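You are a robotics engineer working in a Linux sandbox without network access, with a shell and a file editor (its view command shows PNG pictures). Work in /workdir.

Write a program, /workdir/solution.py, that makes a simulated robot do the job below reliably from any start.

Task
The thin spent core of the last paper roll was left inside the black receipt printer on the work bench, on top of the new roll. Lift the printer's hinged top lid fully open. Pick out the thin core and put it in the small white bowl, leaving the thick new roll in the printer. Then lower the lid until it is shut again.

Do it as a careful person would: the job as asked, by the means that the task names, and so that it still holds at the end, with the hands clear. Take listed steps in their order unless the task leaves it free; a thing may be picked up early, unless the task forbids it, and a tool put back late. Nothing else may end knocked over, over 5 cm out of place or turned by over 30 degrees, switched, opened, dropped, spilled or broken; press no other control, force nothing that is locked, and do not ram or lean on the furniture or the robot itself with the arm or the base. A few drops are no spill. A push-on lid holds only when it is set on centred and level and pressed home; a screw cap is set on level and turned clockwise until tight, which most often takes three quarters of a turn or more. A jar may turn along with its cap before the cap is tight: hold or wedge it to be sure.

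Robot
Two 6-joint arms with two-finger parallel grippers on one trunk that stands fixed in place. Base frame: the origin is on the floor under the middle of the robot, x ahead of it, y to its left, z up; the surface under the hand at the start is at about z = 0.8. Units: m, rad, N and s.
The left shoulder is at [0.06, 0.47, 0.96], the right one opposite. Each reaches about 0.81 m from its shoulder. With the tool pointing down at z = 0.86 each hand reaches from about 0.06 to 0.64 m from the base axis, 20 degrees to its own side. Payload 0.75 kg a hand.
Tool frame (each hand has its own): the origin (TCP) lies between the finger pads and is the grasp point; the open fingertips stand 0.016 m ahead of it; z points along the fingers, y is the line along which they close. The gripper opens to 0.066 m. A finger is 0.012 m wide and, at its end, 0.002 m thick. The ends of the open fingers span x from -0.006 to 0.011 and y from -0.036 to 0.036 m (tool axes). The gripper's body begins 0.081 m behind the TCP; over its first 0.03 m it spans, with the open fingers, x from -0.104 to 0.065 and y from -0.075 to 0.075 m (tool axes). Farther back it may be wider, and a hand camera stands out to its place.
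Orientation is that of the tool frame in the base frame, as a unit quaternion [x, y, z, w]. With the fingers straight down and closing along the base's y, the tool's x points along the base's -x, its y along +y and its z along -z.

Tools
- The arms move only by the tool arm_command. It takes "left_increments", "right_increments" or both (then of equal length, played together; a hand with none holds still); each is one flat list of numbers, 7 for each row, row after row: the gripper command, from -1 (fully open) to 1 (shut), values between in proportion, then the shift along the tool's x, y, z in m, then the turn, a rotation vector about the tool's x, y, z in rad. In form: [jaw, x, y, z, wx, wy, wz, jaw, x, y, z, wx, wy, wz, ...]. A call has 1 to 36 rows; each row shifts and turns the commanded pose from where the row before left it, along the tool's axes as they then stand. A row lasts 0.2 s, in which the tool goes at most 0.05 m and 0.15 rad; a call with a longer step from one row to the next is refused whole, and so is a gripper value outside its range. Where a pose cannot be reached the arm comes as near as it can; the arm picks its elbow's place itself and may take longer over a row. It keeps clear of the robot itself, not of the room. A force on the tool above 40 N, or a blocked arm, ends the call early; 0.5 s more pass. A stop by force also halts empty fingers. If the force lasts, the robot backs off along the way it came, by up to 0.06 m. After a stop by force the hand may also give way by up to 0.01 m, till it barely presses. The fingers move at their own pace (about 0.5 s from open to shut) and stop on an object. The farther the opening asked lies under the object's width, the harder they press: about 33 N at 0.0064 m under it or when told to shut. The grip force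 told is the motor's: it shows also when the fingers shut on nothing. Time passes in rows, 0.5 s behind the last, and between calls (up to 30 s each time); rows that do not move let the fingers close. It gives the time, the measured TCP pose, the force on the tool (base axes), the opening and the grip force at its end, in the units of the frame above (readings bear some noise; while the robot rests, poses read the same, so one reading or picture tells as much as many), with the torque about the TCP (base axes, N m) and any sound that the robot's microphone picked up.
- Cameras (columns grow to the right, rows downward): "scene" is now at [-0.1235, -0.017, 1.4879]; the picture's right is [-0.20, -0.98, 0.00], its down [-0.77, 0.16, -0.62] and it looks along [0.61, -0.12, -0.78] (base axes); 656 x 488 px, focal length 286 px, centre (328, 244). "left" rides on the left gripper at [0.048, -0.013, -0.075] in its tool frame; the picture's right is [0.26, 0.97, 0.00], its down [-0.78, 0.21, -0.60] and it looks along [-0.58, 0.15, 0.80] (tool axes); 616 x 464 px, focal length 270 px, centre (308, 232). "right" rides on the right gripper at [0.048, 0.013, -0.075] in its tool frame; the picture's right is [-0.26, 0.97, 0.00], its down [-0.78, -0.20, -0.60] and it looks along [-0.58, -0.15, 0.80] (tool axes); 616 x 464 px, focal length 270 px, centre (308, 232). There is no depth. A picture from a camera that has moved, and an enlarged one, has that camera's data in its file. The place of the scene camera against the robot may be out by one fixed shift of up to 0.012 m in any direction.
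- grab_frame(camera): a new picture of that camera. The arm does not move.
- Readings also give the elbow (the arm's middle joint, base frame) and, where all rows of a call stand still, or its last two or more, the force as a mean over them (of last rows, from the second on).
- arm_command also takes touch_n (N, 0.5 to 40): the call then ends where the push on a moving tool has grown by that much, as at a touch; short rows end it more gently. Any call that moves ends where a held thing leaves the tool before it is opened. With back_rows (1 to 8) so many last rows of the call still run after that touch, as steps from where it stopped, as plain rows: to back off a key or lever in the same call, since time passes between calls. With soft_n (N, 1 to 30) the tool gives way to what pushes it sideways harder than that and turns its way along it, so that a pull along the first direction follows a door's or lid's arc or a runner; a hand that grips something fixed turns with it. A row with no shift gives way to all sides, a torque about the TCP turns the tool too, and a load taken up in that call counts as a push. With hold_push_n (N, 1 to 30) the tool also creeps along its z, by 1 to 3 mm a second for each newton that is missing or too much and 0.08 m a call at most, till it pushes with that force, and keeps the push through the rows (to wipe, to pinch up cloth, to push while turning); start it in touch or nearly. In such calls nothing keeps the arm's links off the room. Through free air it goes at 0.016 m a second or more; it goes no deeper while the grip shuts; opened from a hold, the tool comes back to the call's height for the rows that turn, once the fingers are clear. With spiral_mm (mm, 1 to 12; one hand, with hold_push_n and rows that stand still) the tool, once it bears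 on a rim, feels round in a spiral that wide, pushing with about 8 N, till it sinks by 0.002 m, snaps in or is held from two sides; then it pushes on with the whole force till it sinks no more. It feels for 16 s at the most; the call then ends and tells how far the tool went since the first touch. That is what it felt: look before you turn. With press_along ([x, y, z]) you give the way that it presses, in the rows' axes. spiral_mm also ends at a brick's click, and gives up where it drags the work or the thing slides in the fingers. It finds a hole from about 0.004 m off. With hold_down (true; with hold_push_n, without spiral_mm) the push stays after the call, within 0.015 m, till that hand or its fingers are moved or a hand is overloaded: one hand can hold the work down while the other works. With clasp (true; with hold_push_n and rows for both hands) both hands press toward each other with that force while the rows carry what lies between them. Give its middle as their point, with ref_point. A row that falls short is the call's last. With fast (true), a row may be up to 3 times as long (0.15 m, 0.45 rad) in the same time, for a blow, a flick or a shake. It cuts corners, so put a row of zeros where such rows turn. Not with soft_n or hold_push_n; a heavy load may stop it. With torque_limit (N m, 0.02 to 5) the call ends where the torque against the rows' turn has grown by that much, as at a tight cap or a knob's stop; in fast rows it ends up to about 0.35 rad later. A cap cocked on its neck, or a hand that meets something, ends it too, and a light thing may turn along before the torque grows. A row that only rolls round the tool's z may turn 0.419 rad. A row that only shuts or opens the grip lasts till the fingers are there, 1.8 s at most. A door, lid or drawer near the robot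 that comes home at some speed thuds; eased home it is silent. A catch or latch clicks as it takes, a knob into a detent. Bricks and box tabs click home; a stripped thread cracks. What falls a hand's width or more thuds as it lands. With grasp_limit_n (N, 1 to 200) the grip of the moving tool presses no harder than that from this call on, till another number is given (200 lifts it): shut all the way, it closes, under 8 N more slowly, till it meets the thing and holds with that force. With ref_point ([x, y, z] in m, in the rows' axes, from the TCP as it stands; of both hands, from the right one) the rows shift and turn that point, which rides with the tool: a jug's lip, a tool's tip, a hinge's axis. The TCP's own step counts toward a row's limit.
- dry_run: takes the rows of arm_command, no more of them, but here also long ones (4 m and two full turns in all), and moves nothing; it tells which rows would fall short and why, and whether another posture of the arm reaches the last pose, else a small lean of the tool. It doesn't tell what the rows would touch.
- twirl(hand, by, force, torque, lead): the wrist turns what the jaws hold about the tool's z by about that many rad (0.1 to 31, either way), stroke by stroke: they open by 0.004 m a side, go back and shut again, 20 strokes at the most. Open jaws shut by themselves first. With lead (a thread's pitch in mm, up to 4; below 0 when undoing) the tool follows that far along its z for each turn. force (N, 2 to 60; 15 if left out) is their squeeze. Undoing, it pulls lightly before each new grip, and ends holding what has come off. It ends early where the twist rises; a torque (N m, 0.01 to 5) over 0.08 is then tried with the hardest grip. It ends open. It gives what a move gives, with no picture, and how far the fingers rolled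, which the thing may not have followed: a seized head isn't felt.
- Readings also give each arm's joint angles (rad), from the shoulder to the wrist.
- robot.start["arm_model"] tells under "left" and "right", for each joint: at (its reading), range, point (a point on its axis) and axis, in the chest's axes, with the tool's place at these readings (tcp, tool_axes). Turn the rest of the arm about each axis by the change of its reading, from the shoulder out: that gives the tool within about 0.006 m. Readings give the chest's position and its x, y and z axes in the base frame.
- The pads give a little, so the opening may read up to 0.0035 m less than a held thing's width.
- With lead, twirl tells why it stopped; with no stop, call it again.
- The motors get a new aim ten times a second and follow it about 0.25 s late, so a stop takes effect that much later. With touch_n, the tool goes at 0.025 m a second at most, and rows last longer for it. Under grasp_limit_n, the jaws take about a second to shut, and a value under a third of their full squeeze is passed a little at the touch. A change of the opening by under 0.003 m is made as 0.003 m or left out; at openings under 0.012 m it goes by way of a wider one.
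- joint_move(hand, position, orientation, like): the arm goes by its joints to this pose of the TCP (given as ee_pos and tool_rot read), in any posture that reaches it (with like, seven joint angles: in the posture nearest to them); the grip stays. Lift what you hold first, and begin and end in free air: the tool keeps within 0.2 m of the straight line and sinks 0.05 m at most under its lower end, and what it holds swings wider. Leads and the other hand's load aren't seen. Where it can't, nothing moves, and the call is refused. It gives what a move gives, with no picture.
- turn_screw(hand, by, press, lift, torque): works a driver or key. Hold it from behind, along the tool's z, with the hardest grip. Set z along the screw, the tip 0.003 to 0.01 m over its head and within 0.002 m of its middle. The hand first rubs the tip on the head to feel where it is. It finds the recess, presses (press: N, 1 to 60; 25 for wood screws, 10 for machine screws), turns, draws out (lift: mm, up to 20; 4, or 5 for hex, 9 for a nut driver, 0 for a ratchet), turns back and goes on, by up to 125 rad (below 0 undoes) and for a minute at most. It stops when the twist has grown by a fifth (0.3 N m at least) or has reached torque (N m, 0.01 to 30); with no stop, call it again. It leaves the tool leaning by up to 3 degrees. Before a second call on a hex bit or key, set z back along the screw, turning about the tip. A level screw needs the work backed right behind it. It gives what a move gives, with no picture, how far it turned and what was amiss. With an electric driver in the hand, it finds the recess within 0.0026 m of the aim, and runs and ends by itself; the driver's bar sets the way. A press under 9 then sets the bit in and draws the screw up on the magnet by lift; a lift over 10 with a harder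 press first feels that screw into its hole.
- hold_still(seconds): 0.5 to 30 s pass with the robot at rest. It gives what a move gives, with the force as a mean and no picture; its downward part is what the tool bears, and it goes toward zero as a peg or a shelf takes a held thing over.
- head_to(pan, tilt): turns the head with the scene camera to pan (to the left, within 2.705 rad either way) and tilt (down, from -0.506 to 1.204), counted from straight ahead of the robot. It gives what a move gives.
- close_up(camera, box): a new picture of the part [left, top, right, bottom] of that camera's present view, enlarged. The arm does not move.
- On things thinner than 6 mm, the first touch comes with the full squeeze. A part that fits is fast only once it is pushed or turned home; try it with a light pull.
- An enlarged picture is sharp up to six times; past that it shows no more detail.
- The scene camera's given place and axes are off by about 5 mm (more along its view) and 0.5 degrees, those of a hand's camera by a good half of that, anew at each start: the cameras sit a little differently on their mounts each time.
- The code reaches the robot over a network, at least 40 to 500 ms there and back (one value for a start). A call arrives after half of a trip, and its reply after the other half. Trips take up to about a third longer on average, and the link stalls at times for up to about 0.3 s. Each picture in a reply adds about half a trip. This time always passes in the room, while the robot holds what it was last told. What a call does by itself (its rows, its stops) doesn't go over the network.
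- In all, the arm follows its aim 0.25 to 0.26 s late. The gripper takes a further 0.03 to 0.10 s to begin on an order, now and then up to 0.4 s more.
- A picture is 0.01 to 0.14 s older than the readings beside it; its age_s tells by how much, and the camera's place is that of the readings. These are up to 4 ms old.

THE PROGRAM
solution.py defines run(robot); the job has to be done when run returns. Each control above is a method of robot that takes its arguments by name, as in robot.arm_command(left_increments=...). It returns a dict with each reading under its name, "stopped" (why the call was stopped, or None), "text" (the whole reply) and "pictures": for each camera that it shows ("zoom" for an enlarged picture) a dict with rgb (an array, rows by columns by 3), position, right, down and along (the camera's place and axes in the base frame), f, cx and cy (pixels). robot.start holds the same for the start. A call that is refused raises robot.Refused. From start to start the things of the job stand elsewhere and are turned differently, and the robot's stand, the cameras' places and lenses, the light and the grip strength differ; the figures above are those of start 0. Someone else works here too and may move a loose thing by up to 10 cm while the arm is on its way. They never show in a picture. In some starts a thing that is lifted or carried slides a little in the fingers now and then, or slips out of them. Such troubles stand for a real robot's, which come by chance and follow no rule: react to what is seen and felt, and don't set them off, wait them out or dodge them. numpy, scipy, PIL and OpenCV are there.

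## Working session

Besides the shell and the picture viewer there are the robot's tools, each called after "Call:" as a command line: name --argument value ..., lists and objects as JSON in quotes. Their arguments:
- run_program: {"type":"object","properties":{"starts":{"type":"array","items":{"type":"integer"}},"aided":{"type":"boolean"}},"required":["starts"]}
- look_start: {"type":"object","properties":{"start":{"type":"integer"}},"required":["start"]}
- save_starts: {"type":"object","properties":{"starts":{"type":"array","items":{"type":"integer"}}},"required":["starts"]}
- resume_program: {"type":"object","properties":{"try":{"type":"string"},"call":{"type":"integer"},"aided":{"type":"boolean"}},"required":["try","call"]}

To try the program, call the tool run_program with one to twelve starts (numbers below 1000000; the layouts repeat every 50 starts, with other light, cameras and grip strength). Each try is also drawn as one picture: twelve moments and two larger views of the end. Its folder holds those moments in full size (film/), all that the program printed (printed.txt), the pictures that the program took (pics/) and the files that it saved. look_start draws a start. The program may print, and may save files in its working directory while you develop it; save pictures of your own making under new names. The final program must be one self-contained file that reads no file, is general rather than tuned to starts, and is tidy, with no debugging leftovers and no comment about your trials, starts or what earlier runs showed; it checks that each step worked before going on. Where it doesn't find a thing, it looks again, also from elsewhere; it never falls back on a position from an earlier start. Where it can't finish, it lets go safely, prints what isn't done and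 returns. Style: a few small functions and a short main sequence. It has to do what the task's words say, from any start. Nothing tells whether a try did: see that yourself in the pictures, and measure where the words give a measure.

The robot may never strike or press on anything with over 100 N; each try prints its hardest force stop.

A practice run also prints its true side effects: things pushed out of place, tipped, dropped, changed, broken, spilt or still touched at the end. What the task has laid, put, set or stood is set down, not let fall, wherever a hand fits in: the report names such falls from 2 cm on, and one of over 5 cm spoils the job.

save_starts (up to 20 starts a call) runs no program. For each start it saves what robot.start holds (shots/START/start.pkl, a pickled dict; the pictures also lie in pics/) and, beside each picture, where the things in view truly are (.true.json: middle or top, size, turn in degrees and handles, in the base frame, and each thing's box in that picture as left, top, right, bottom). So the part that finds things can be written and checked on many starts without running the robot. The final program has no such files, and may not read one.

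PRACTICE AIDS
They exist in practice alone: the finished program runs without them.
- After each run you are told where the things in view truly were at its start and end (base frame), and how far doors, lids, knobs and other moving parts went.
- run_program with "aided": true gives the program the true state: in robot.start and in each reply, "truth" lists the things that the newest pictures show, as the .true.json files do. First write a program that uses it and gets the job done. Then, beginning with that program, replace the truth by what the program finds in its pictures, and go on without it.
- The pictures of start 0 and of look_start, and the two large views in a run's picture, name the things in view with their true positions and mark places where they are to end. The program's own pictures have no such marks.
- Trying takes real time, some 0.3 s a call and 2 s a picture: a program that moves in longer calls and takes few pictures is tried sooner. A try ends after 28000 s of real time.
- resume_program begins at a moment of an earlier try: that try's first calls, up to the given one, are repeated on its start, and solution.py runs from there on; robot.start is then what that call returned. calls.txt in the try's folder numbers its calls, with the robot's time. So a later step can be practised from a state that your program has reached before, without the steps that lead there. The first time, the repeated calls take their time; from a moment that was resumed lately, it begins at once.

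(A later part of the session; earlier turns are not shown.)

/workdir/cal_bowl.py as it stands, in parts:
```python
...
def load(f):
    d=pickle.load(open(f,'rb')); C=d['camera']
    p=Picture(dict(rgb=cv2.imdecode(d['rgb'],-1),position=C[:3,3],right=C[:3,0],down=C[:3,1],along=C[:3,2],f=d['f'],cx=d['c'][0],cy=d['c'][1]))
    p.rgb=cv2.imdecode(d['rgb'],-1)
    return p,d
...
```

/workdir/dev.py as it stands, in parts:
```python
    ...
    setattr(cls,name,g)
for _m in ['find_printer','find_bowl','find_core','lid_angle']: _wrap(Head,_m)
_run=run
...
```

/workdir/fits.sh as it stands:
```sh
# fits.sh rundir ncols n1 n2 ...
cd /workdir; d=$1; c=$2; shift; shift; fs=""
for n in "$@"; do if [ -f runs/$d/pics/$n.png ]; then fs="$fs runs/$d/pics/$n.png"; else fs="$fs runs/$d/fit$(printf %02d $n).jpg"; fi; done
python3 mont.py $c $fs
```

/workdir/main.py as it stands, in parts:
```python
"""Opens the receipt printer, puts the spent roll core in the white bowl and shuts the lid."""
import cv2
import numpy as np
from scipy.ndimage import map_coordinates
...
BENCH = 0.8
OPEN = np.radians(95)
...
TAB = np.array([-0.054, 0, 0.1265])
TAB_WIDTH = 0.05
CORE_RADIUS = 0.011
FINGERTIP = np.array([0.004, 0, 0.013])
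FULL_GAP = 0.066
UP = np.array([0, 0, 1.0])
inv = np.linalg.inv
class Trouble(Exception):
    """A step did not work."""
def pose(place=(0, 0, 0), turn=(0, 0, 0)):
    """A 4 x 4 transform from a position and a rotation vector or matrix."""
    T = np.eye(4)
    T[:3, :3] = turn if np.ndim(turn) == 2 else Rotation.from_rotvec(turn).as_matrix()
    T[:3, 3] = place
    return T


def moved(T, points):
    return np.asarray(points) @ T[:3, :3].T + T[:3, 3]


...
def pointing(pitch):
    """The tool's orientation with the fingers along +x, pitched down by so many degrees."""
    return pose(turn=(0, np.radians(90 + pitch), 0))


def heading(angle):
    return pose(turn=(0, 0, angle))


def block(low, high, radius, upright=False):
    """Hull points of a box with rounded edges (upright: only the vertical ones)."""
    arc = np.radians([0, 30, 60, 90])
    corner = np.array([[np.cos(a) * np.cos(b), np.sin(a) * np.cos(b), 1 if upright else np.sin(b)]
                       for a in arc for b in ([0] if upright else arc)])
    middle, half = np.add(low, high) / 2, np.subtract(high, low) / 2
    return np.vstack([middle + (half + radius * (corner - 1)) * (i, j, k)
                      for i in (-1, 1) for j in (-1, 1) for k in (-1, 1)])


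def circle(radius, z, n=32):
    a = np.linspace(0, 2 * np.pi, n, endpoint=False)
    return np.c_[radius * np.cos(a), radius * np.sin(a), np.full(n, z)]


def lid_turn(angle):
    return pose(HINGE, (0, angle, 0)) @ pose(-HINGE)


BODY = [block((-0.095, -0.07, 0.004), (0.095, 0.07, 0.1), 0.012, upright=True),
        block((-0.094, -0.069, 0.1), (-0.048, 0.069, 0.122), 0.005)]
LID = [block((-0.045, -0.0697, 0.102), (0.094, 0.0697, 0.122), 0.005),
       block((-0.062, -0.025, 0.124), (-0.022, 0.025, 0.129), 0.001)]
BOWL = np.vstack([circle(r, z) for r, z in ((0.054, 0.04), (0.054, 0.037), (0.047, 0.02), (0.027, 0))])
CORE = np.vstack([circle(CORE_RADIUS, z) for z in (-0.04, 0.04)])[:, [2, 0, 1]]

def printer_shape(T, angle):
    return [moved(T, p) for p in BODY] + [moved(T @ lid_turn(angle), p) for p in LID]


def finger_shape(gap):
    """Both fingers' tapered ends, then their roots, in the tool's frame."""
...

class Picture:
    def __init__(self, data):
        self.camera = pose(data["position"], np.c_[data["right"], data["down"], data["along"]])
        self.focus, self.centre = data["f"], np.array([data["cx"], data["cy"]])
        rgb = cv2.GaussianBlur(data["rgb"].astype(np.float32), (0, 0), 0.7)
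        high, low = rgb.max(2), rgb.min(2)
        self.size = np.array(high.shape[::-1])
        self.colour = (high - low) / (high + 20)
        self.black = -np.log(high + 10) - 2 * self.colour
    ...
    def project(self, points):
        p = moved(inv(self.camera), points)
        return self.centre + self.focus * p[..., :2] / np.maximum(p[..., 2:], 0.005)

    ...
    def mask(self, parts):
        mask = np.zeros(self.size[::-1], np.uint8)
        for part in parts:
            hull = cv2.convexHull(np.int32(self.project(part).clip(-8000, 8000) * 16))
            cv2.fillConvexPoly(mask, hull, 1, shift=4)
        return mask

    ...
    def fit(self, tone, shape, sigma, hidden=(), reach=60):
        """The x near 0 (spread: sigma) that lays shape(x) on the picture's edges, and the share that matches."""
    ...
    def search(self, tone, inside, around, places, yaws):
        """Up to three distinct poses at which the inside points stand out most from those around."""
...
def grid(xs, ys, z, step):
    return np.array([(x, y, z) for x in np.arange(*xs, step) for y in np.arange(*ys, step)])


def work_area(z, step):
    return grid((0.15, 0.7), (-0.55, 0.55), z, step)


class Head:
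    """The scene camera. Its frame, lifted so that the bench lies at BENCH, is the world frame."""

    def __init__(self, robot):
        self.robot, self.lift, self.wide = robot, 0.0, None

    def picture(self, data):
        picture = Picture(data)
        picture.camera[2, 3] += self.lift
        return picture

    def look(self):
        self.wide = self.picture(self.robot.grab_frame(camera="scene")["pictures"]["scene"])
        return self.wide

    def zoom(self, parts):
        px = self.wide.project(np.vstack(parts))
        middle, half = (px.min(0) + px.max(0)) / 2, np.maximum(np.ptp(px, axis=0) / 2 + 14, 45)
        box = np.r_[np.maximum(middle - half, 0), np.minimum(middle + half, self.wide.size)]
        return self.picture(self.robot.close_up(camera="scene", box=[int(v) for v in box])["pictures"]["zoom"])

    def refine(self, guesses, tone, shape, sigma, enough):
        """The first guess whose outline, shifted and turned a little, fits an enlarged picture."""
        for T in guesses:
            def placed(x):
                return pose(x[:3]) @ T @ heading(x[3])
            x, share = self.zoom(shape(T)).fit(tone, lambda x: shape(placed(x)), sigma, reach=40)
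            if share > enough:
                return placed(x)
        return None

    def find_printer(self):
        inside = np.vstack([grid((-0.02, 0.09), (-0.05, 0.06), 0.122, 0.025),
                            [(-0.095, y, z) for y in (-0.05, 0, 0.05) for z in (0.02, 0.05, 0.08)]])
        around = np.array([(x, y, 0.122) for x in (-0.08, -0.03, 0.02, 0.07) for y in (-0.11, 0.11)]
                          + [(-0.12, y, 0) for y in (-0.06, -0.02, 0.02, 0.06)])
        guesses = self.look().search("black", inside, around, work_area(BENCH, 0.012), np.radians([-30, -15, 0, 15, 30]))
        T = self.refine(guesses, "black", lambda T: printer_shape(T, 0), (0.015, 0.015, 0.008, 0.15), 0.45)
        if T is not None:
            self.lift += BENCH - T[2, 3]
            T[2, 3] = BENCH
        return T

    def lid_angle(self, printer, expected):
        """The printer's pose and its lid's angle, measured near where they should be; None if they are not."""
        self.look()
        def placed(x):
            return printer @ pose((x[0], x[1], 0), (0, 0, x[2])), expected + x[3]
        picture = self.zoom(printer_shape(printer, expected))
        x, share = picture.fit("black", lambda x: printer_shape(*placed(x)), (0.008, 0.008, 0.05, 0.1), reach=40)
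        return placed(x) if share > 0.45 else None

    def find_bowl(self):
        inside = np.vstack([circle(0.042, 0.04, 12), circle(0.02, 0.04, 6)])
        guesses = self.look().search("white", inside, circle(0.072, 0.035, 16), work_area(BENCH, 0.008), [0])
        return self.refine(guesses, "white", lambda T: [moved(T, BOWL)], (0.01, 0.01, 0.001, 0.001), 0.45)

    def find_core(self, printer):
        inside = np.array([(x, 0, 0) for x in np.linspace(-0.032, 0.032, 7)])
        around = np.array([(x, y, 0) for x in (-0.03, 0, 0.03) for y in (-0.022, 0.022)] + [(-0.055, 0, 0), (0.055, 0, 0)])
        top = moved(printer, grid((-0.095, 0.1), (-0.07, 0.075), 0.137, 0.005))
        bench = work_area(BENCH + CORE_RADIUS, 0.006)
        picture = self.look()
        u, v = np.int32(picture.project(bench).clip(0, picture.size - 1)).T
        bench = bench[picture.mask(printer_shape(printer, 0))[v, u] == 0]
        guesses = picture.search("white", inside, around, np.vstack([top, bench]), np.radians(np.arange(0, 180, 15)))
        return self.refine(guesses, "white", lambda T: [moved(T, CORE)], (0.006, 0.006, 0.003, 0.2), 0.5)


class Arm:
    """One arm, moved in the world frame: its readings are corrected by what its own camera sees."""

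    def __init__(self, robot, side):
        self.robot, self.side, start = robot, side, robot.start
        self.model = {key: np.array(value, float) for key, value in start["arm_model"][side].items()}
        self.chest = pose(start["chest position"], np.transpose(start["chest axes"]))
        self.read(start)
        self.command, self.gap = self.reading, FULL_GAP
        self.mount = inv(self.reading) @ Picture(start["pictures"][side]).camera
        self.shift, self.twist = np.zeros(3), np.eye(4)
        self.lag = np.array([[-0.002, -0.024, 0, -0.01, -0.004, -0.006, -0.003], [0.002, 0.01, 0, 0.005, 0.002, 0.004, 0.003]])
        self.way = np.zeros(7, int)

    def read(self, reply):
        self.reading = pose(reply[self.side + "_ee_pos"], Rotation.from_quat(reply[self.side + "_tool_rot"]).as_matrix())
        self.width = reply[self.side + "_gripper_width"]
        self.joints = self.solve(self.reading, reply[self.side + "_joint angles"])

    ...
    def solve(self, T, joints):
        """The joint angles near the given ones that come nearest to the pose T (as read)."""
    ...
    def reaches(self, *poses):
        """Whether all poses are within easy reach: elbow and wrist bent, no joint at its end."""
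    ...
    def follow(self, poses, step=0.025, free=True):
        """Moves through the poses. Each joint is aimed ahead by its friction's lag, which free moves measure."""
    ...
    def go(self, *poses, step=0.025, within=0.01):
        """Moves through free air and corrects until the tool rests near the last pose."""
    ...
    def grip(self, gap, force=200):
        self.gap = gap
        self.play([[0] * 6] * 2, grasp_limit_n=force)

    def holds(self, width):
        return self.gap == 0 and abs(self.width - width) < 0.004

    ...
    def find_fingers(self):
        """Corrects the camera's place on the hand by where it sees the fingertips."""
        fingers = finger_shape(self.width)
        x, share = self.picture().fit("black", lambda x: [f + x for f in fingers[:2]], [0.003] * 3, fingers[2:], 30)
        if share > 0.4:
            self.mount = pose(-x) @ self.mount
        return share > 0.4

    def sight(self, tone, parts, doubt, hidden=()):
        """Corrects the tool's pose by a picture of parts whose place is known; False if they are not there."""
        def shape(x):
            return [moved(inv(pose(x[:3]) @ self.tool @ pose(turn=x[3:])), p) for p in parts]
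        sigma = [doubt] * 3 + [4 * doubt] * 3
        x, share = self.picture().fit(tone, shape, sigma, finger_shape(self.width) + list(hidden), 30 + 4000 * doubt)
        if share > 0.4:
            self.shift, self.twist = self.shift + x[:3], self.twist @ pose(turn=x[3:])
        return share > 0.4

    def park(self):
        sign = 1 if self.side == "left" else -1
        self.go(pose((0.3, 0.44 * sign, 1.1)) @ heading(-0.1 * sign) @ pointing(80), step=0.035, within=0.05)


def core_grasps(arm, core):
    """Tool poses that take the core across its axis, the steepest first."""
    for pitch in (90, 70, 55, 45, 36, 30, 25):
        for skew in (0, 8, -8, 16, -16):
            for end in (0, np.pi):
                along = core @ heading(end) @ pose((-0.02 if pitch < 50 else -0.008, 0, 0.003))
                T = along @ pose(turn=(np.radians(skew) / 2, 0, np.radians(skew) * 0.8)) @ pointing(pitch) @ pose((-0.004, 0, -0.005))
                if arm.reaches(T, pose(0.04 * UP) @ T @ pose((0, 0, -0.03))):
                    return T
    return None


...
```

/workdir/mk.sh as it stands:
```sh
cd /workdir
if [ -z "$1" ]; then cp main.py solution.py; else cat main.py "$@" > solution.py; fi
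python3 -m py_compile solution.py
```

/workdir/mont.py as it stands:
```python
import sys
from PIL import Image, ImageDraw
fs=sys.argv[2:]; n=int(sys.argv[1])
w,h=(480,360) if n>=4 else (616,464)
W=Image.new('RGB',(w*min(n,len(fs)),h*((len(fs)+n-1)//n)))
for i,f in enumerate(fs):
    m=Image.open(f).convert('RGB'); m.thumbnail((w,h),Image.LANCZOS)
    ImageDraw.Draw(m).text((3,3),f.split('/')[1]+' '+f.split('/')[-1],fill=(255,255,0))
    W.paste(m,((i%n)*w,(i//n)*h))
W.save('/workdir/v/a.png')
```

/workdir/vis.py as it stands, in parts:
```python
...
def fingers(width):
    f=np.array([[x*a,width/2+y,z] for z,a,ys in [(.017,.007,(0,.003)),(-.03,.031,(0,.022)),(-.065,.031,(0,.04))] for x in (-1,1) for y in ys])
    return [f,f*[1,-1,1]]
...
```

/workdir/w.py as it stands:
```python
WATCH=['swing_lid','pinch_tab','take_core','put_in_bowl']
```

View /workdir/v/a.png

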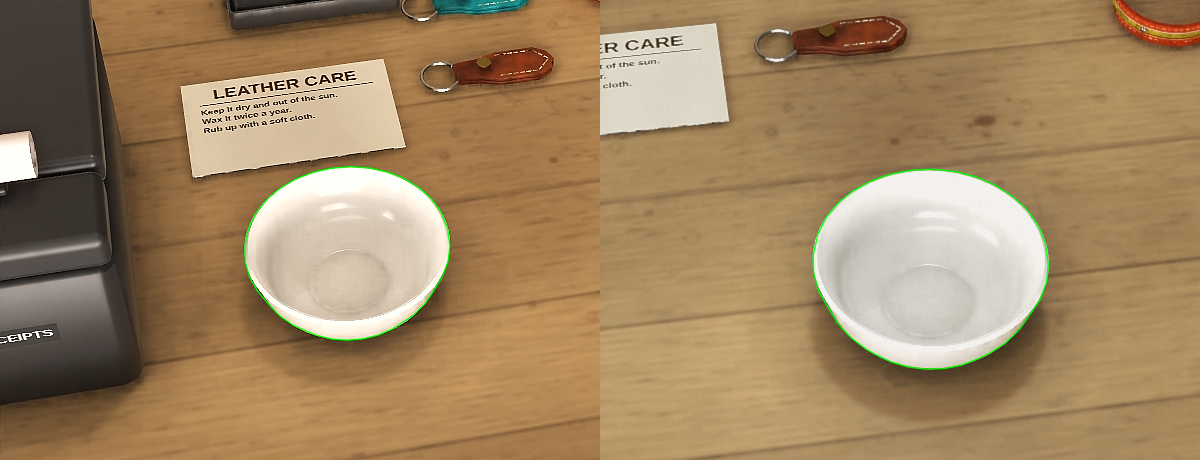

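```bash
cd /workdir && cp main.py main_v1.py && python3 - <<'E'
s=open('main.py').read()
s=s.replace("((0.054, 0.04), (0.054, 0.037), (0.047, 0.02), (0.027, 0))","((0.0548, 0.04), (0.0553, 0.037), (0.0505, 0.022), (0.043, 0.01), (0.027, 0))")
a=s.index("class Head:"); b=s.index("class Arm:")
head='''class Head:
    """The scene camera. Its frame, lifted so that the bench lies at BENCH, is the world frame."""

    def __init__(self, robot):
        self.robot, self.lift, self.wide = robot, 0.0, None

    def picture(self, data):
        picture = Picture(data)
        picture.camera[2, 3] += self.lift
        return picture

    def zoom(self, parts):
        px = self.wide.project(np.vstack(parts))
        middle, half = (px.min(0) + px.max(0)) / 2, np.maximum(np.ptp(px, axis=0) / 2 + 14, 45)
        box = np.r_[np.maximum(middle - half, 0), np.minimum(middle + half, self.wide.size)]
        return self.picture(self.robot.close_up(camera="scene", box=[int(v) for v in box])["pictures"]["zoom"])

    def views(self):
        """New pictures, first from where the head is and then from elsewhere."""
        for pan in (None, 0.45, -0.45, 0):
            if pan is not None:
                self.robot.head_to(pan=pan, tilt=0.85)
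            self.wide = self.picture(self.robot.grab_frame(camera="scene")["pictures"]["scene"])
            yield self.wide

    def find_printer(self):
        """The printer's pose and its lid's angle."""
        inside = np.vstack([grid((-0.09, 0.09), (-0.06, 0.07), 0.122, 0.03),
                            [(-0.095, y, z) for y in (-0.05, 0, 0.05) for z in (0.02, 0.05, 0.08)]])
        around = np.array([(x, y, 0.122) for x in (-0.08, -0.03, 0.02, 0.07) for y in (-0.11, 0.11)]
                          + [(-0.12, y, 0) for y in (-0.06, -0.02, 0.02, 0.06)])
        for view in self.views():
            for T in view.search("black", inside, around, work_area(BENCH, 0.012), np.radians(range(-30, 31, 15))):
                picture = self.zoom(printer_shape(T, 0) + printer_shape(T, OPEN))
                fits = [(*picture.fit("black", lambda x: printer_shape(shifted(T, x), angle + x[4]),
                                      (0.015, 0.015, 0.008, 0.15, 0.12), reach=40), angle)
                        for angle in np.radians([0, 50, 72, 92])]
                x, share, angle = max(fits, key=lambda fit: fit[1])
                if share > 0.45:
                    self.lift -= x[2]
                    return pose(-x[2] * UP) @ shifted(T, x), angle + x[4]
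        raise Trouble("the printer is not in sight")

    def find_white(self, points, inside, around, places, yaws, sigma):
        """The pose of a white thing with this hull, or None."""
        for view in self.views():
            for T in view.search("white", inside, around, places(view), yaws):
                x, share = self.zoom([moved(T, points)]).fit("white", lambda x: [moved(shifted(T, x), points)], sigma, reach=40)
                if share > 0.5:
                    return shifted(T, x)
        return None

    def find_bowl(self):
        inside = np.vstack([circle(0.042, 0.04, 12), circle(0.02, 0.04, 6)])
        bowl = self.find_white(BOWL, inside, circle(0.072, 0.035, 16), lambda view: work_area(BENCH, 0.008), [0],
                               (0.01, 0.01, 0.001, 0.001))
        if bowl is None:
            raise Trouble("the bowl is not in sight")
        return bowl

    def find_core(self, printer, angle):
        def places(view):
            bench = work_area(BENCH + CORE_RADIUS, 0.006)
            u, v = np.int32(view.project(bench).clip(0, view.size - 1)).T
            top = grid((-0.095, 0.1 if angle < 0.5 else -0.045), (-0.07, 0.075), 0.137, 0.005)
            return np.vstack([moved(printer, top), bench[view.mask(printer_shape(printer, angle))[v, u] == 0]])
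        inside = np.array([(x, 0, 0) for x in np.linspace(-0.032, 0.032, 7)])
        around = np.array([(x, y, 0) for x in (-0.03, 0, 0.03) for y in (-0.022, 0.022)] + [(-0.055, 0, 0), (0.055, 0, 0)])
        return self.find_white(CORE, inside, around, places, np.radians(range(0, 180, 15)), (0.006, 0.006, 0.003, 0.2))


'''
s=s[:a]+head+s[b:]
s=s.replace('''def block(low''','''def shifted(T, x):
    return pose(x[:3]) @ T @ heading(x[3])


def block(low''')
a=s.index("def core_grasps")
s=s[:a]+'''def is_clear(T, printer, angle, bowl):
    """Whether the open hand at T keeps off the bench, the printer and the bowl."""
    hand = moved(T, HAND)
    boxes = [(printer, np.vstack(BODY)), (printer @ lid_turn(angle), LID[0]), (bowl, BOWL)]
    for frame, points in boxes:
        local = moved(inv(frame), hand)
        if ((local > points.min(0) - 0.006) & (local < points.max(0) + 0.006)).all(1).any():
            return False
    return hand[:, 2].min() > BENCH + 0.008


def stand_off(grasp):
    return pose(0.02 * UP - 0.05 * grasp[:3, 2] * (1, 1, 0)) @ grasp @ pose((0, 0, -0.06))


def core_grasp(arm, core, scene):
    """The steepest tool pose that takes the core across its axis, or None."""
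    for lean, pitch, skew, end in product((0, 20, -20, 35, -35), (85, 70, 55, 45, 36, 30), (0, 8, -8, 16, -16), (0, np.pi)):
        spot = core @ heading(end) @ pose((-0.02 if pitch < 50 else -0.008, 0, 0.003))
        T = spot @ pose(turn=np.radians([lean + skew / 2, 0, 0.8 * skew])) @ pointing(pitch) @ pose((-0.004, 0, -0.005))
        way = [T, pose(0.04 * UP) @ T @ pose((0, 0, -0.03)), stand_off(T)]
        if all(is_clear(P, *scene) for P in way) and arm.reaches(*way):
            return T
    return None


def take_core(arm, core, grasp):
    arm.gap, far = 0.05, stand_off(grasp)
    arm.go(pose(max(0.05, 1.02 - far[2, 3]) * UP) @ far, far)
    arm.sight("core", "white", [moved(core, CORE)], 0.012)
    arm.go(pose(0.012 * UP) @ grasp @ pose((0, 0, -0.035)), step=0.012, within=0.003)
    arm.sight("core", "white", [moved(core, CORE)], 0.005)
    arm.go(pose(0.012 * UP) @ grasp @ pose((0, 0, -0.008)), step=0.008, within=0.002)
    arm.follow([grasp], step=0.004, free=False)
    arm.grip(0, 12)
    arm.held = inv(arm.tool) @ core
    arm.go(pose(0.04 * UP) @ grasp, step=0.008, within=0.02)
    if not arm.holds(2 * CORE_RADIUS):
        raise Trouble("the core is not in the fingers")


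def laying_pose(arm, place, floor):
    """The tool's pose that holds the core just over a place; floor gives heights by distance from it."""
    toward = place - moved(arm.chest, arm.model["point"][0])
    level = np.degrees(np.arccos(abs(arm.held[2, 0])))
    T = heading(np.arctan2(toward[1], toward[0])) @ pointing(max(level, 55))
    T = pose(-(T @ arm.held)[:3, 3] - T[:3, 2] * (1, 1, 0) * max(55 - level, 0) / 2000) @ T
    points = moved(T, np.vstack([moved(arm.held, CORE), *finger_shape(0.03)[:2]]))
    height = np.max(np.interp(np.hypot(*points.T[:2]), *floor) - points[:, 2])
    return pose(place + (height + 0.003) * UP) @ T


def carry(arm, T):
    """Takes the core to T: level until it is past the printer, then low over the bench."""
    here, above = arm.tool, pose(max(0, 0.895 - T[2, 3]) * UP) @ T
    way = (T - here)[:3, 3] * (1, 1, 0)
    arm.go(pose(way * min(1, 0.14 / np.linalg.norm(way))) @ here, above, T, step=0.02)


def lay_core(arm, T):
    arm.go(pose(0.03 * UP) @ T, step=0.01, within=0.003)
    arm.follow([T], step=0.005, free=False)
    arm.grip(0.032)
    arm.go(pose(0.07 * UP) @ T, step=0.01, within=0.03)


def fetch_core(head, left, right, core, scene):
    """Picks up the core with the right hand and waits with it beside the bowl."""
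    printer, _, bowl = scene
    grasp = core_grasp(right, core, scene)
    if grasp is None:
        raise Trouble("no hand reaches the core")
    take_core(right, core, grasp)
    carry(right, laying_pose(right, np.array([printer[0, 3] - 0.08, bowl[1, 3] - 0.16, BENCH + 0.04]), FLAT))


def tab_pose(printer, angle):
    return printer @ pose(moved(lid_turn(angle), TAB)) @ pointing(35) @ pose(-FINGERTIP)


def pinch_tab(arm, printer, angle):
    arm.gap, raised = FULL_GAP, np.sin(angle)
    target = printer @ pose((0.003 * raised, 0, 0)) @ inv(printer) @ tab_pose(printer, angle)
    back = -printer[:3, 0]
    for distance, height, doubt in ((0.11 + 0.05 * raised, 0.06 - 0.08 * raised, 0.012), (0.035 + 0.03 * raised, 0.03 - 0.02 * raised, 0.004)):
        arm.go(pose(distance * back + height * UP) @ target, within=0.005)
        arm.sight("printer", "black", printer_shape(printer, angle), doubt)
    arm.go(pose(0.02 * back + 0.028 * UP) @ target, pose(0.012 * UP) @ target, step=0.008, within=0.002)
    arm.follow([pose(-0.003 * (1 - raised) * UP) @ target], step=0.004, free=False)
    arm.grip(0, 20)


def swing_lid(arm, printer, start, end):
    for part in np.array_split(np.linspace(start, end, 40), 4):
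        if not arm.holds(TAB_WIDTH):
            raise Trouble("the lid's tab is not in the fingers")
        arm.follow([tab_pose(printer, a) for a in part], step=0.012, free=False)


def withdraw(arm):
    """Lets go, rises clear and parks."""
    arm.grip(FULL_GAP)
    risen = pose(0.05 * UP) @ arm.tool
    arm.follow([risen, pose((-0.08, 0, max(0, 1.02 - risen[2, 3]))) @ risen], step=0.015, free=False)
    arm.park()


def clear_lid(head, left, right):
    if right.holds(2 * CORE_RADIUS):
        return True
    printer, angle = head.find_printer()
    core = head.find_core(printer, angle)
    if core is None or core[2, 3] < BENCH + 0.06:
        return True
    fetch_core(head, left, right, core, (printer, angle, head.find_bowl()))


def move_lid(head, arm, goal):
    printer, angle = head.find_printer()
    if abs(angle - goal) < np.radians(3):
        return True
    pinch_tab(arm, printer, angle)
    swing_lid(arm, printer, angle, goal + 0.03 * np.sign(goal - angle))
    withdraw(arm)


def open_lid(head, left, right):
    return move_lid(head, left, OPEN)


def core_to_bowl(head, left, right):
    if not right.holds(2 * CORE_RADIUS):
        bowl = head.find_bowl()
        return True
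    bowl = head.find_bowl()
    T = laying_pose(right, bowl[:3, 3], BOWL_FLOOR)
    carry(right, pose(0.06 * UP - 0.08 * T[:3, 2] * (1, 1, 0)) @ T)
    right.find_held()
    right.sight("bowl", "white", [moved(bowl, BOWL)], 0.008, [moved(right.held, CORE)])
    lay_core(right, laying_pose(right, bowl[:3, 3], BOWL_FLOOR))
    withdraw(right)


def shut_lid(head, left, right):
    return move_lid(head, left, 0)


def run(robot):
    head, left, right = Head(robot), Arm(robot, "left"), Arm(robot, "right")
    for arm in (left, right):
        arm.park()
        arm.find_fingers()
    for step in (clear_lid, open_lid, core_to_bowl, shut_lid):
        for _ in range(3):
            if step(head, left, right):
                break
'''
s=s.replace('import cv2\n','from itertools import product\n\nimport cv2\n')
s=s.replace('''CORE = np.vstack(''','''BOWL_FLOOR = ((0.022, 0.04, 0.0465, 0.051), (0.005, 0.013, 0.022, 0.041))
FLAT = ((0,), (0,))
CORE = np.vstack(''')
s=s.replace('''class Picture:''','''HAND = np.vstack([finger_shape(0.05)[2], finger_shape(0.05)[3],
                  list(product(np.linspace(-0.104, 0.065, 10), np.linspace(-0.075, 0.075, 9), (-0.081, -0.11, -0.14)))])


class Picture:''')
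a=s.index("    def sight("); b=s.index("    def park(")
s=s[:a]+'''    def find_held(self):
        """Measures anew how the core lies in the fingers."""
        def placed(x):
            return pose((x[0], 0, x[1])) @ self.held @ pose(turn=(0, x[2], x[3]))
        x, share = self.picture().fit("white", lambda x: [moved(placed(x), CORE)], (0.006, 0.006, 0.15, 0.06),
                                      finger_shape(self.width), 50)
        if share > 0.4:
            self.held = placed(x)

    def sight(self, name, tone, parts, doubt, hidden=()):
        """Corrects the tool's pose by a picture of a thing whose place is known."""
        def shape(x):
            return [moved(inv(pose(x[:3]) @ self.tool @ pose(turn=x[3:])), p) for p in parts]
        sigma = [doubt] * 3 + [4 * doubt] * 3
        x, share = self.picture().fit(tone, shape, sigma, finger_shape(self.width) + list(hidden), 30 + 4000 * doubt)
        if share < 0.4:
            raise Trouble(f"the {self.side} hand does not see the {name} where it was")
        self.shift, self.twist = self.shift + x[:3], self.twist @ pose(turn=x[3:])

'''+s[b:]
s=s.replace("self.command, self.gap = self.reading, FULL_GAP","self.command, self.gap, self.held = self.reading, FULL_GAP, None")
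open('main.py','w').write(s)
d=open('dev.py').read()
d=d.replace(",'lid_angle']","]")
open('dev.py','w').write(d)
open('w.py','w').write("WATCH=['lay_core','withdraw']\n")
E
bash mk.sh dev.py w.py
```

```text
(no output)
```

Call:
run_program --starts '[0,2]' --aided true

```text
start 0: the program ran to its end; ended at 74 s after 46 calls; force stops 0; side effects: spent roll is still touched; picture: runs/010_start0/film.png
truly, at the start (base frame, m): receipt printer paper lid middle [0.474, 0.1, 0.912], turned to -0.0 degrees (shut 0.0, open 95.0); spent roll core middle [0.4, 0.1, 0.94], turned -90.0 degrees; small bowl middle [0.399, -0.086, 0.821], turned -53.0 degrees; receipt printer middle [0.45, 0.1, 0.861], turned -90.0 degrees; receipt printer cord middle [0.59, 0.076, 0.836]; care card middle [0.535, -0.072, 0.801], turned -90.0 degrees; ribbon bracelet middle [0.525, 0.34, 0.811], turned -90.0 degrees
truly, at the end (base frame, m): receipt printer paper lid middle [0.562, 0.1, 0.972], turned to 94.9 degrees (shut 0.0, open 95.0); spent roll core middle [0.378, -0.121, 0.875], turned -133.0 degrees; small bowl middle [0.394, -0.054, 0.821], turned -43.0 degrees; care card middle [0.535, -0.072, 0.801], turned -90.0 degrees; brown fob key ring middle [0.55, -0.168, 0.803], turned to -0.1 degrees (shut -120.0, open 120.0); brown fob rivet middle [0.55, -0.195, 0.81], slid to 0.0 (shut 0.0, open 0.003); leather key fob middle [0.55, -0.21, 0.803], turned -90.0 degrees; receipt printer middle [0.45, 0.1, 0.861], turned -90.0 degrees; till roll middle [0.466, 0.103, 0.846], turned -90.0 degrees; teal fob key ring middle [0.615, -0.168, 0.803], turned to -0.1 degrees (shut -120.0, open 120.0); teal fob rivet middle [0.615, -0.195, 0.81],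 slid to 0.0 (shut 0.0, open 0.003); leather key fob middle [0.615, -0.21, 0.803], turned -90.0 degrees; receipt printer cord middle [0.59, 0.076, 0.836]; ink pad middle [0.69, -0.1, 0.808], turned -90.0 degrees; ribbon bracelet middle [0.625, -0.3, 0.812], turned -90.0 degrees; receipt printer plug middle [0.648, 0.1, 0.821], turned -90.0 degrees
truly, parts that move: receipt printer paper lid turns from 0 (shut) to 95 (open) degrees: -0 at the start, -0 to 94.9 on the way, 94.9 at the end; brown fob key ring turns from -120 (shut) to 120 (open) degrees: -0.1 at the start, -0.1 to -0.1 on the way, -0.1 at the end; brown fob rivet slides from 0 (shut) to 3 (open) mm: 0 at the start, 0 to 0 on the way, 0 at the end; teal fob key ring turns from -120 (shut) to 120 (open) degrees: -0.1 at the start, -0.1 to -0.1 on the way, -0.1 at the end; teal fob rivet slides from 0 (shut) to 3 (open) mm: 0 at the start, 0 to 0 on the way, 0 at the end
(right.held, CORE)])
    ~~~~~~~~~~~^^^^^^^^^^^^^^^^^^^^^^^^^^^^^^^^^^^^^^^^^^^^^^^^^^^^^^^^^^^^^^^^^^^^^^^^
  File "solution.py", line 415, in sight
    raise Trouble(f"the {self.side} hand does not see the {name} where it was")
<run_path>.Trouble: the right hand does not see the bowl where it was

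start 2: the program ran to its end; ended at 12 s after 11 calls; force stops 0; side effects: none; picture: runs/010_start2/film.png
truly, at the start (base frame, m): receipt printer paper lid middle [0.524, 0.2, 0.912], turned to -0.0 degrees (shut 0.0, open 95.0); spent roll core middle [0.45, 0.2, 0.94], turned -90.0 degrees; small bowl middle [0.408, -0.119, 0.821], turned -19.0 degrees; receipt printer middle [0.5, 0.2, 0.861], turned -90.0 degrees; leather strap middle [0.565, -0.5, 0.802], turned -92.0 degrees
truly, at the end (base frame, m): receipt printer paper lid middle [0.524, 0.2, 0.912], turned to -0.0 degrees (shut 0.0, open 95.0); spent roll core middle [0.45, 0.2, 0.94], turned -90.0 degrees; small bowl middle [0.408, -0.119, 0.821], turned -19.0 degrees; receipt printer middle [0.5, 0.2, 0.861], turned -90.0 degrees; ribbon bracelet middle [0.575, 0.44, 0.811], turned -90.0 degrees; leather strap middle [0.565, -0.5, 0.802], turned -92.0 degrees; sponge middle [0.6, 0.6, 0.816]; leather strap middle [0.62, -0.48, 0.802], turned -90.0 degrees; corded bracelet middle [0.6, -0.29, 0.808], turned -90.0 degrees
truly, parts that move: receipt printer paper lid turns from 0 (shut) to 95 (open) degrees: -0 at the start, -0 to -0 on the way, -0 at the end
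 clear_lid
    fetch_core(head, left, right, core, (printer, angle, head.find_bowl()))
    ~~~~~~~~~~^^^^^^^^^^^^^^^^^^^^^^^^^^^^^^^^^^^^^^^^^^^^^^^^^^^^^^^^^^^^^
  File "solution.py", line 494, in fetch_core
    raise Trouble("no hand reaches the core")
<run_path>.Trouble: no hand reaches the core
```

```bash
cd /workdir && cat runs/010_start0/dev.txt | cut -c1-200 | grep -v "^  File\|^    [a-z~]"; cat runs/010_start2/dev.txt | cut -c1-200 | head -30
```

```text
      TRUE  paper lid -0.0
      TRUE  roll core ([0.4, 0.1, 0.94], -90.0, 0)
      TRUE small bowl ([0.399, -0.086, 0.821], -53.0, 0)
      TRUE pt printer ([0.45, 0.1, 0.861], -90.0, 0)
l run          t3 to [0.3  0.44 1.1 ] err [-3.2  0.4  2.2] rot [-0.8 -0.6  0.1] w 0.0659 F [10. -2.  7.] q [-0.51  1.92  0.01  1.54]
      TRUE till roll ([0.466, 0.103, 0.845], -90.0, 0)
  FIT 1 find_fingers<run black share 0.78 x [-1.5  4.5 -5.7]
r run          t6 to [ 0.3  -0.44  1.1 ] err [-2.8 -1.9  3.4] rot [ 1.  -1.   0.2] w 0.0659 F [10.  3.  9.] q [-0.51  1.92  0.02  1.54]
  FIT 2 find_fingers<run black share 0.84 x [-3.5  0.7  4.1]
  FIT 3 find_printer<g black share 0.70 x [17.6 -3.9  1.  -0.5 -2.2]
  FIT 4 find_printer<g black share 0.37 x [ 19.5  -3.1  -1.8  -2.2 150.5]
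  FIT 5 find_printer<g black share 0.32 x [ 20.2  -2.9  -2.8  -3.7 -95.4]
  FIT 6 find_printer<g black share 0.31 x [ 25.1  -1.6  13.  -14.1  -1.5]
   find_printer (array([0.4556, 0.1181, 0.8   ]), np.float64(-0.0)) -0.1
  FIT 7 find_white<find_core white share 0.79 x [-5.3 -5.4  3.1 -7.3]
   find_core (array([0.4053, 0.1178, 0.9401]), np.float64(89.6)) 
  FIT 8 find_white<find_bowl white share 0.83 x [-2.9 -6.9  0.1 -0. ]
   find_bowl (array([ 0.4031, -0.0689,  0.8001]), np.float64(-0.0)) 
r take_core    t17 to [0.391 0.048 1.018] err [ 2.2 -3.4  3.6] rot [-0.3  0.  -1. ] w 0.05 F [6. 8. 6.] q [0.55 1.03 0.28 1.02]
  FIT 9 sight<take_core white share 0.93 x [  2.7   9.1  -0.5  -2.1 -29.7  -1.3]
r take_core    t19 to [0.401 0.09  0.99 ] err [-0.9 -0.  -0.3] rot [-0.3 -0.3 -0.1] w 0.05 F [-17. -24.  -7.] q [0.72 0.82 0.23 1.07]
  FIT 10 sight<take_core white share 0.94 x [ 3.1 -1.   1.7  0.9 -1.4 -2.9]
r take_core    t21 to [0.404 0.106 0.968] err [ 2.9  0.5 -0.6] rot [ 0.  -0.8  0.1] w 0.05 F [-16. -24.  -4.] q [0.81 0.74 0.23 1.05]
r take_core    t22 to [0.404 0.106 0.968] err [-0.7 -0.7 -5.3] rot [-0.4  0.6  0.1] w 0.05 F [ 6. 11.  4.] q [0.81 0.75 0.24 1.06]
r take_core    t24 to [0.404 0.106 0.968] err [-0.4  1.7  0.4] rot [0.2 0.2 0.1] w 0.05 F [-3. -6. -1.] q [0.81 0.73 0.24 1.06]
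r take_core    t26 to [0.405 0.11  0.949] err [0.9 1.  2.4] rot [ 0.5 -0.5 -0.3] w 0.05 F [ -6. -10.   2.] q [0.82 0.77 0.23 1.  ]
   grip [(0.0659, 0.1), (0.0214, 9.8)]
      TRUE  roll core ([0.406, 0.1, 0.94], -96.0, 0)
      TRUE  roll core ([0.401, 0.097, 0.977], -96.0, 2)
r take_core    t30 to [0.405 0.11  0.989] err [-3.  -0.1 -4.9] rot [-0.2  0.6  0. ] w 0.0214 F [-19. -27.  -8.] q [0.84 0.62 0.23 1.15]
      TRUE  roll core ([0.374, -0.237, 0.847], -144.0, 5)
r carry        t36 to [ 0.372 -0.233  0.861] err [-2.2  7.3  1.9] rot [ 0.7 -0.5  1.1] w 0.0214 F [2. 1. 7.] q [0.06 2.37 0.11 0.12]
      TRUE  roll core ([0.373, -0.236, 0.847], -144.0, 5)
  FIT 11 find_printer<g black share 0.69 x [17.5  8.1  0.1 -0.2 -2.2]
  FIT 12 find_printer<g black share 0.37 x [ 18.5   8.7  -1.5   0.  144.4]
  FIT 13 find_printer<g black share 0.34 x [  20.4    9.2   -4.2   -4.3 -121.2]
  FIT 14 find_printer<g black share 0.31 x [ 25.3  10.6  11.8 -13.3  -1.7]
   find_printer (array([0.4555, 0.1181, 0.8   ]), np.float64(-0.0)) -0.1
      TRUE  roll core ([0.372, -0.236, 0.846], -144.0, 5)
l pinch_tab    t40 to [0.283 0.118 0.997] err [-0.9 -0.1  0. ] rot [-0.4 -0.4 -0. ] w 0.0659 F [-1. 13. -0.] q [ 0.11  1.96 -1.08  1.17]
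  FIT 15 sight<pinch_tab black share 0.56 x [ -0.1   8.    3.8  25.9 -16.6   3. ]
      TRUE  roll core ([0.372, -0.236, 0.846], -144.0, 6)
l pinch_tab    t43 to [0.358 0.118 0.967] err [-2.9 -3.6  0.8] rot [-0.7  0.  -0.1] w 0.0659 F [-5. 12.  1.] q [ 0.25  1.86 -1.12  1.02]
  FIT 16 sight<pinch_tab black share 0.55 x [ 0.9  0.1 -0.7  2.2  1.7  9.3]
      TRUE  roll core ([0.372, -0.236, 0.845], -144.0, 6)
l pinch_tab    t45 to [0.393 0.118 0.949] err [-1.2 -0.3  1.5] rot [ 0.3  0.4 -0.3] w 0.0659 F [-7. 10.  3.] q [ 0.32  1.82 -1.15  0.95]
l pinch_tab    t47 to [0.393 0.118 0.934] err [ 2.7 -3.1  6.5] rot [-0.2 -0.9 -0.6] w 0.0659 F [-1. -0.  9.] q [ 0.34  1.83 -1.21  0.93]
   grip [(0.0498, 19.7), (0.0214, 10.1)]
      TRUE  paper lid 18.2
l swing_lid    t52 to [0.413 0.118 0.992] err [-1.7 -1.6 -7. ] rot [ 1.3  0.  -0.5] w 0.0496 F [-4.  1. -8.] q [ 0.29  1.73 -1.1   0.98]
      TRUE  paper lid 44.6
l swing_lid    t54 to [0.459 0.118 1.038] err [-2.1 -2.1 -2. ] rot [ 1.  -0.1 -0.9] w 0.0498 F [-10.  12.  -2.] q [ 0.3   1.54 -0.99  0.98]
      TRUE  paper lid 70.2
l swing_lid    t57 to [0.519 0.118 1.062] err [-0.6 -2.6  0.6] rot [ 1.4 -0.3 -1.1] w 0.0498 F [-13.  15.  -1.] q [ 0.41  1.28 -0.9   0.98]
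      TRUE  paper lid 94.8
      TRUE  roll core ([0.372, -0.236, 0.844], -144.0, 6)
l swing_lid    t60 to [0.584 0.118 1.058] err [-0.  -2.6  1.9] rot [ 1.3 -0.6 -1. ] w 0.0498 F [-15.  14.  -1.] q [ 0.58  1.01 -0.82  0.97]
   grip [(0.0655, 0.1), (0.0214, 9.8)]
      TRUE  paper lid 94.9
l withdraw     t65 to [0.504 0.116 1.11 ] err [  4.5  -1.5 -12. ] rot [0.7 0.5 0.4] w 0.0655 F [ 15. -17.   3.] q [ 0.39  1.19 -0.86  1.08]
l withdraw     t68 to [0.3  0.44 1.1 ] err [1.4 3.2 0.7] rot [ 0.2 -0.1 -0.2] w 0.0655 F [11. -3.  5.] q [-0.48  1.91 -0.04  1.55]
      TRUE till roll ([0.466, 0.103, 0.846], -90.0, 1)
  FIT 17 find_printer<g black share 0.54 x [  10.1    9.5   -6.7   -6.9 -159.5]
  FIT 18 find_printer<g black share 0.48 x [ 8.5  9.  -4.3 -4.6 90.3]
  FIT 19 find_printer<g black share 0.58 x [  7.2   8.5  -2.5  -3.  402.1]
  FIT 20 find_printer<g black share 0.58 x [ 7.5  8.6 -2.8 -2.7 59.8]
   find_printer (array([0.4575, 0.1186, 0.8   ]), np.float64(-0.2)) 95.4
  FIT 21 find_white<find_bowl white share 0.79 x [ 6.8 -7.1  0.8 -0. ]
   find_bowl (array([ 0.4048, -0.0691,  0.8008]), np.float64(-0.0)) 
      TRUE  roll core ([0.377, -0.121, 0.875], -133.0, 8)
      TRUE small bowl ([0.394, -0.054, 0.821], -43.0, 0)
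r carry        t74 to [ 0.372 -0.109  0.895] err [ 0.5  1.8 -1. ] rot [-0.9 -0.3  0.5] w 0.0214 F [ -2.  -0. -10.] q [ 0.21  2.   -0.03  0.36]
  FIT 22 find_held<core_to_bowl white share 0.58 x [  3.1   6.8   5.9 -71.5]
      TRUE  roll core ([0.378, -0.121, 0.875], -133.0, 8)
  FIT 23 sight<core_to_bowl white share 0.03 x [-8.8 -2.9 -9.3 -6.3 15.6 -1.2]
Traceback (most recent call last):
<run_path>.Trouble: the right hand does not see the bowl where it was

      TRUE  paper lid -0.0
      TRUE  roll core ([0.45, 0.2, 0.94], -90.0, 0)
      TRUE small bowl ([0.408, -0.119, 0.821], -19.0, 0)
      TRUE pt printer ([0.5, 0.2, 0.861], -90.0, 0)
l run          t3 to [0.3  0.44 1.1 ] err [-0.6  1.   2.1] rot [-0.7 -0.5 -0.1] w 0.066 F [11. -1.  9.] q [-0.5   1.92  0.01  1.54]
  FIT 1 find_fingers<run black share 0.76 x [-2.  -2.3 -6. ]
r run          t5 to [ 0.3  -0.44  1.1 ] err [-2.2 -0.4  3.8] rot [ 0.1 -0.7 -0.2] w 0.066 F [10.  0.  8.] q [-0.51  1.91 -0.    1.55]
  FIT 2 find_fingers<run black share 0.89 x [-5.2 -1.5  4.6]
  FIT 3 find_printer<g black share 0.72 x [-8.2 -1.   0.8  1.6  0.3]
  FIT 4 find_printer<g black share 0.40 x [-6.1  0.1 -2.1 -1.9 36. ]
  FIT 5 find_printer<g black share 0.31 x [ -1.5   1.8  14.5 -14.8 214.3]
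  FIT 6 find_printer<g black share 0.31 x [  -0.4    2.3   13.5  -16.8 -128.2]
   find_printer (array([0.5018, 0.205 , 0.8   ]), np.float64(0.1)) 0.0
  FIT 7 find_white<find_core white share 0.23 x [ -2.1  -0.7  -0.4 243.9]
  FIT 8 find_white<find_core white share 0.54 x [-4.5  0.5  2.9 -1.2]
   find_core (array([0.4522, 0.2054, 0.9399]), np.float64(89.9)) 
  FIT 9 find_white<find_bowl white share 0.72 x [-13.4   1.4   0.6  -0. ]
   find_bowl (array([ 0.4086, -0.1166,  0.8006]), np.float64(-0.0)) 
Traceback (most recent call last):
  File "solution.py", line 636, in run
    try: _run(_Robot(robot))
         ~~~~^^^^^^^^^^^^^^^
  File "solution.py", line 577, in run
    if step(head, left, right):
       ~~~~^^^^^^^^^^^^^^^^^^^
  File "solution.py", line 537, in clear_lid
    fetch_core(head, left, right, core, (printer, angle, head.find_bowl()))
    ~~~~~~~~~~^^^^^^^^^^^^^^^^^^^^^^^^^^^^^^^^^^^^^^^^^^^^^^^^^^^^^^^^^^^^^
  File "solution.py", line 494, in fetch_core
    raise Trouble("no hand reaches the core")
```

View /workdir/runs/010_start0/film.png

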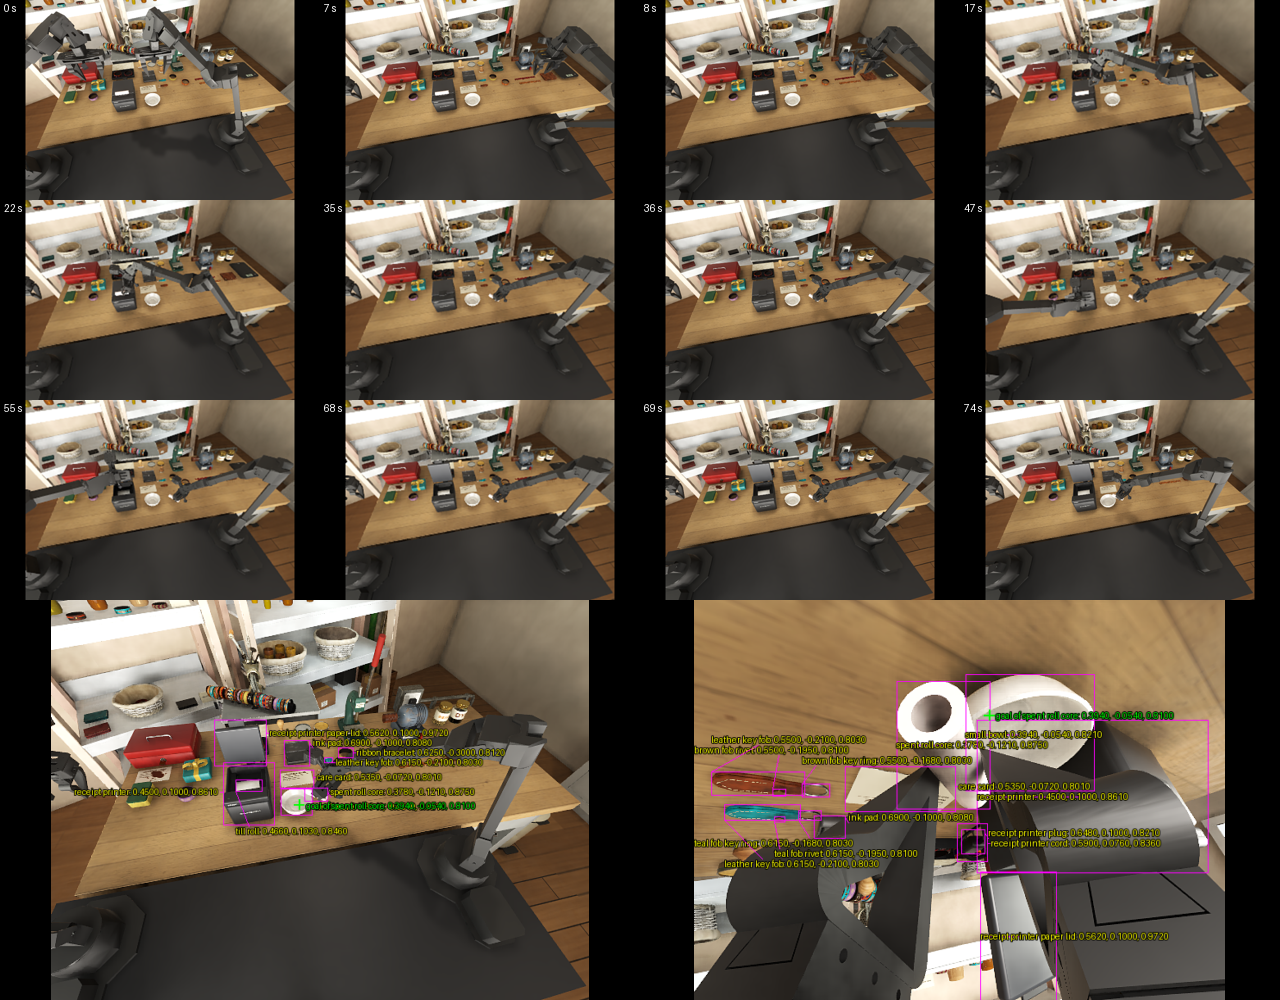

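```bash
cd /workdir && cat > t_grasp.py <<'E'
import pickle,time,numpy as np
from main import *
class R: pass
r=R(); r.start=pickle.load(open('shots/2/start.pkl','rb'))
right,left=Arm(r,'right'),Arm(r,'left')
for px in (.45,.5):
  for py in (.1,.15,.2):
    out=[]
    for e in ((0,0),(.012,.017),(-.012,-.017),(0.002,0.0054)):
      P=pose((px+e[0],py+e[1],.8)); core=P@pose((-.05,0,.14))@heading(np.pi/2); bowl=pose((.4,-.1,.8))
      t=time.time(); T=core_grasp(right,core,(P,0,bowl))
      out.append(None if T is None else (round(np.degrees(np.arcsin(-T[2,2]))),round(np.degrees(np.arctan2(T[1,2],T[0,2]))),round(np.degrees(np.arcsin(T[2,1]))),round(time.time()-t,1)))
    print(px,py,out)
P=pose((.502,.2054,.8)); core=P@pose((-.05,0,.14))@heading(np.pi/2)
for pitch in (36,30,25):
  for skew in (0,-8,-16):
    T = core @ pose((-0.02,0,0.003)) @ pose(turn=np.radians([skew / 2, 0, 0.8 * skew])) @ pointing(pitch) @ pose((-0.004, 0, -0.005))
    way = [T, pose(0.04 * UP) @ T @ pose((0, 0, -0.03)), stand_off(T)]
    q=np.array([0.8, 0.4, 0, 1.2, 0, 1.0, 0]); o=[]
    for W in way: q=right.solve(W,q); o.append(q[[3,4,5]].round(2))
    print(pitch,skew,[is_clear(W,P,0,bowl) for W in way],o)
E
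python3 t_grasp.py; bash fits.sh 010_start0 3 17 18 20 22 23 21
```

```text
0.45 0.1 [(55, 90, 0, 0.9), (55, 78, -4, 1.1), (55, 90, 0, 1.2), (55, 90, 0, 1.0)]
0.45 0.15 [(45, 90, 0, 1.5), (45, 80, -4, 1.7), (55, 78, -4, 1.1), (45, 90, 0, 1.6)]
0.45 0.2 [(36, 81, -4, 2.0), (29, 73, -8, 3.0), (45, 80, -4, 1.7), (36, 81, -4, 2.3)]
0.5 0.1 [(53, 66, -8, 1.4), (45, 80, -4, 1.8), (55, 78, -4, 1.6), (53, 66, -8, 1.7)]
0.5 0.15 [(44, 69, -8, 2.2), (35, 72, -8, 2.3), (45, 80, -4, 1.6), (44, 69, -8, 1.5)]
0.5 0.2 [(29, 73, -8, 2.5), None, (35, 72, -8, 2.4), None]
36 0 [np.True_, np.True_, np.True_] [array([0.33, 0.63, 0.95]), array([0.33, 0.62, 1.04]), array([0.72, 0.76, 0.96])]
36 -8 [np.True_, np.True_, np.True_] [array([0.33, 0.5 , 0.84]), array([0.35, 0.49, 0.94]), array([0.98, 0.7 , 0.72])]
36 -16 [np.True_, np.True_, np.True_] [array([0.25, 0.32, 0.79]), array([0.47, 0.33, 0.79]), array([1.14, 0.56, 0.52])]
30 0 [np.True_, np.True_, np.True_] [array([0.03, 0.68, 0.99]), array([0.03, 0.68, 1.08]), array([0.03, 0.68, 1.78])]
30 -8 [np.True_, np.True_, np.True_] [array([0.07, 0.57, 0.87]), array([0.03, 0.51, 1.07]), array([0.03, 0.57, 2.04])]
30 -16 [np.True_, np.True_, np.True_] [array([0.51, 0.51, 0.57]), array([0.73, 0.54, 0.56]), array([1.28, 0.93, 0.4 ])]
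25 0 [np.True_, np.True_, np.True_] [array([0.13, 0.82, 0.89]), array([0.13, 0.81, 0.98]), array([0.03, 0.76, 1.86])]
25 -8 [np.True_, np.True_, np.True_] [array([0.43, 0.81, 0.66]), array([0.69, 0.87, 0.65]), array([1.23, 1.24, 0.58])]
25 -16 [np.True_, np.True_, np.True_] [array([0.66, 0.78, 0.44]), array([0.86, 0.81, 0.44]), array([1.37, 1.36, 0.37])]
```

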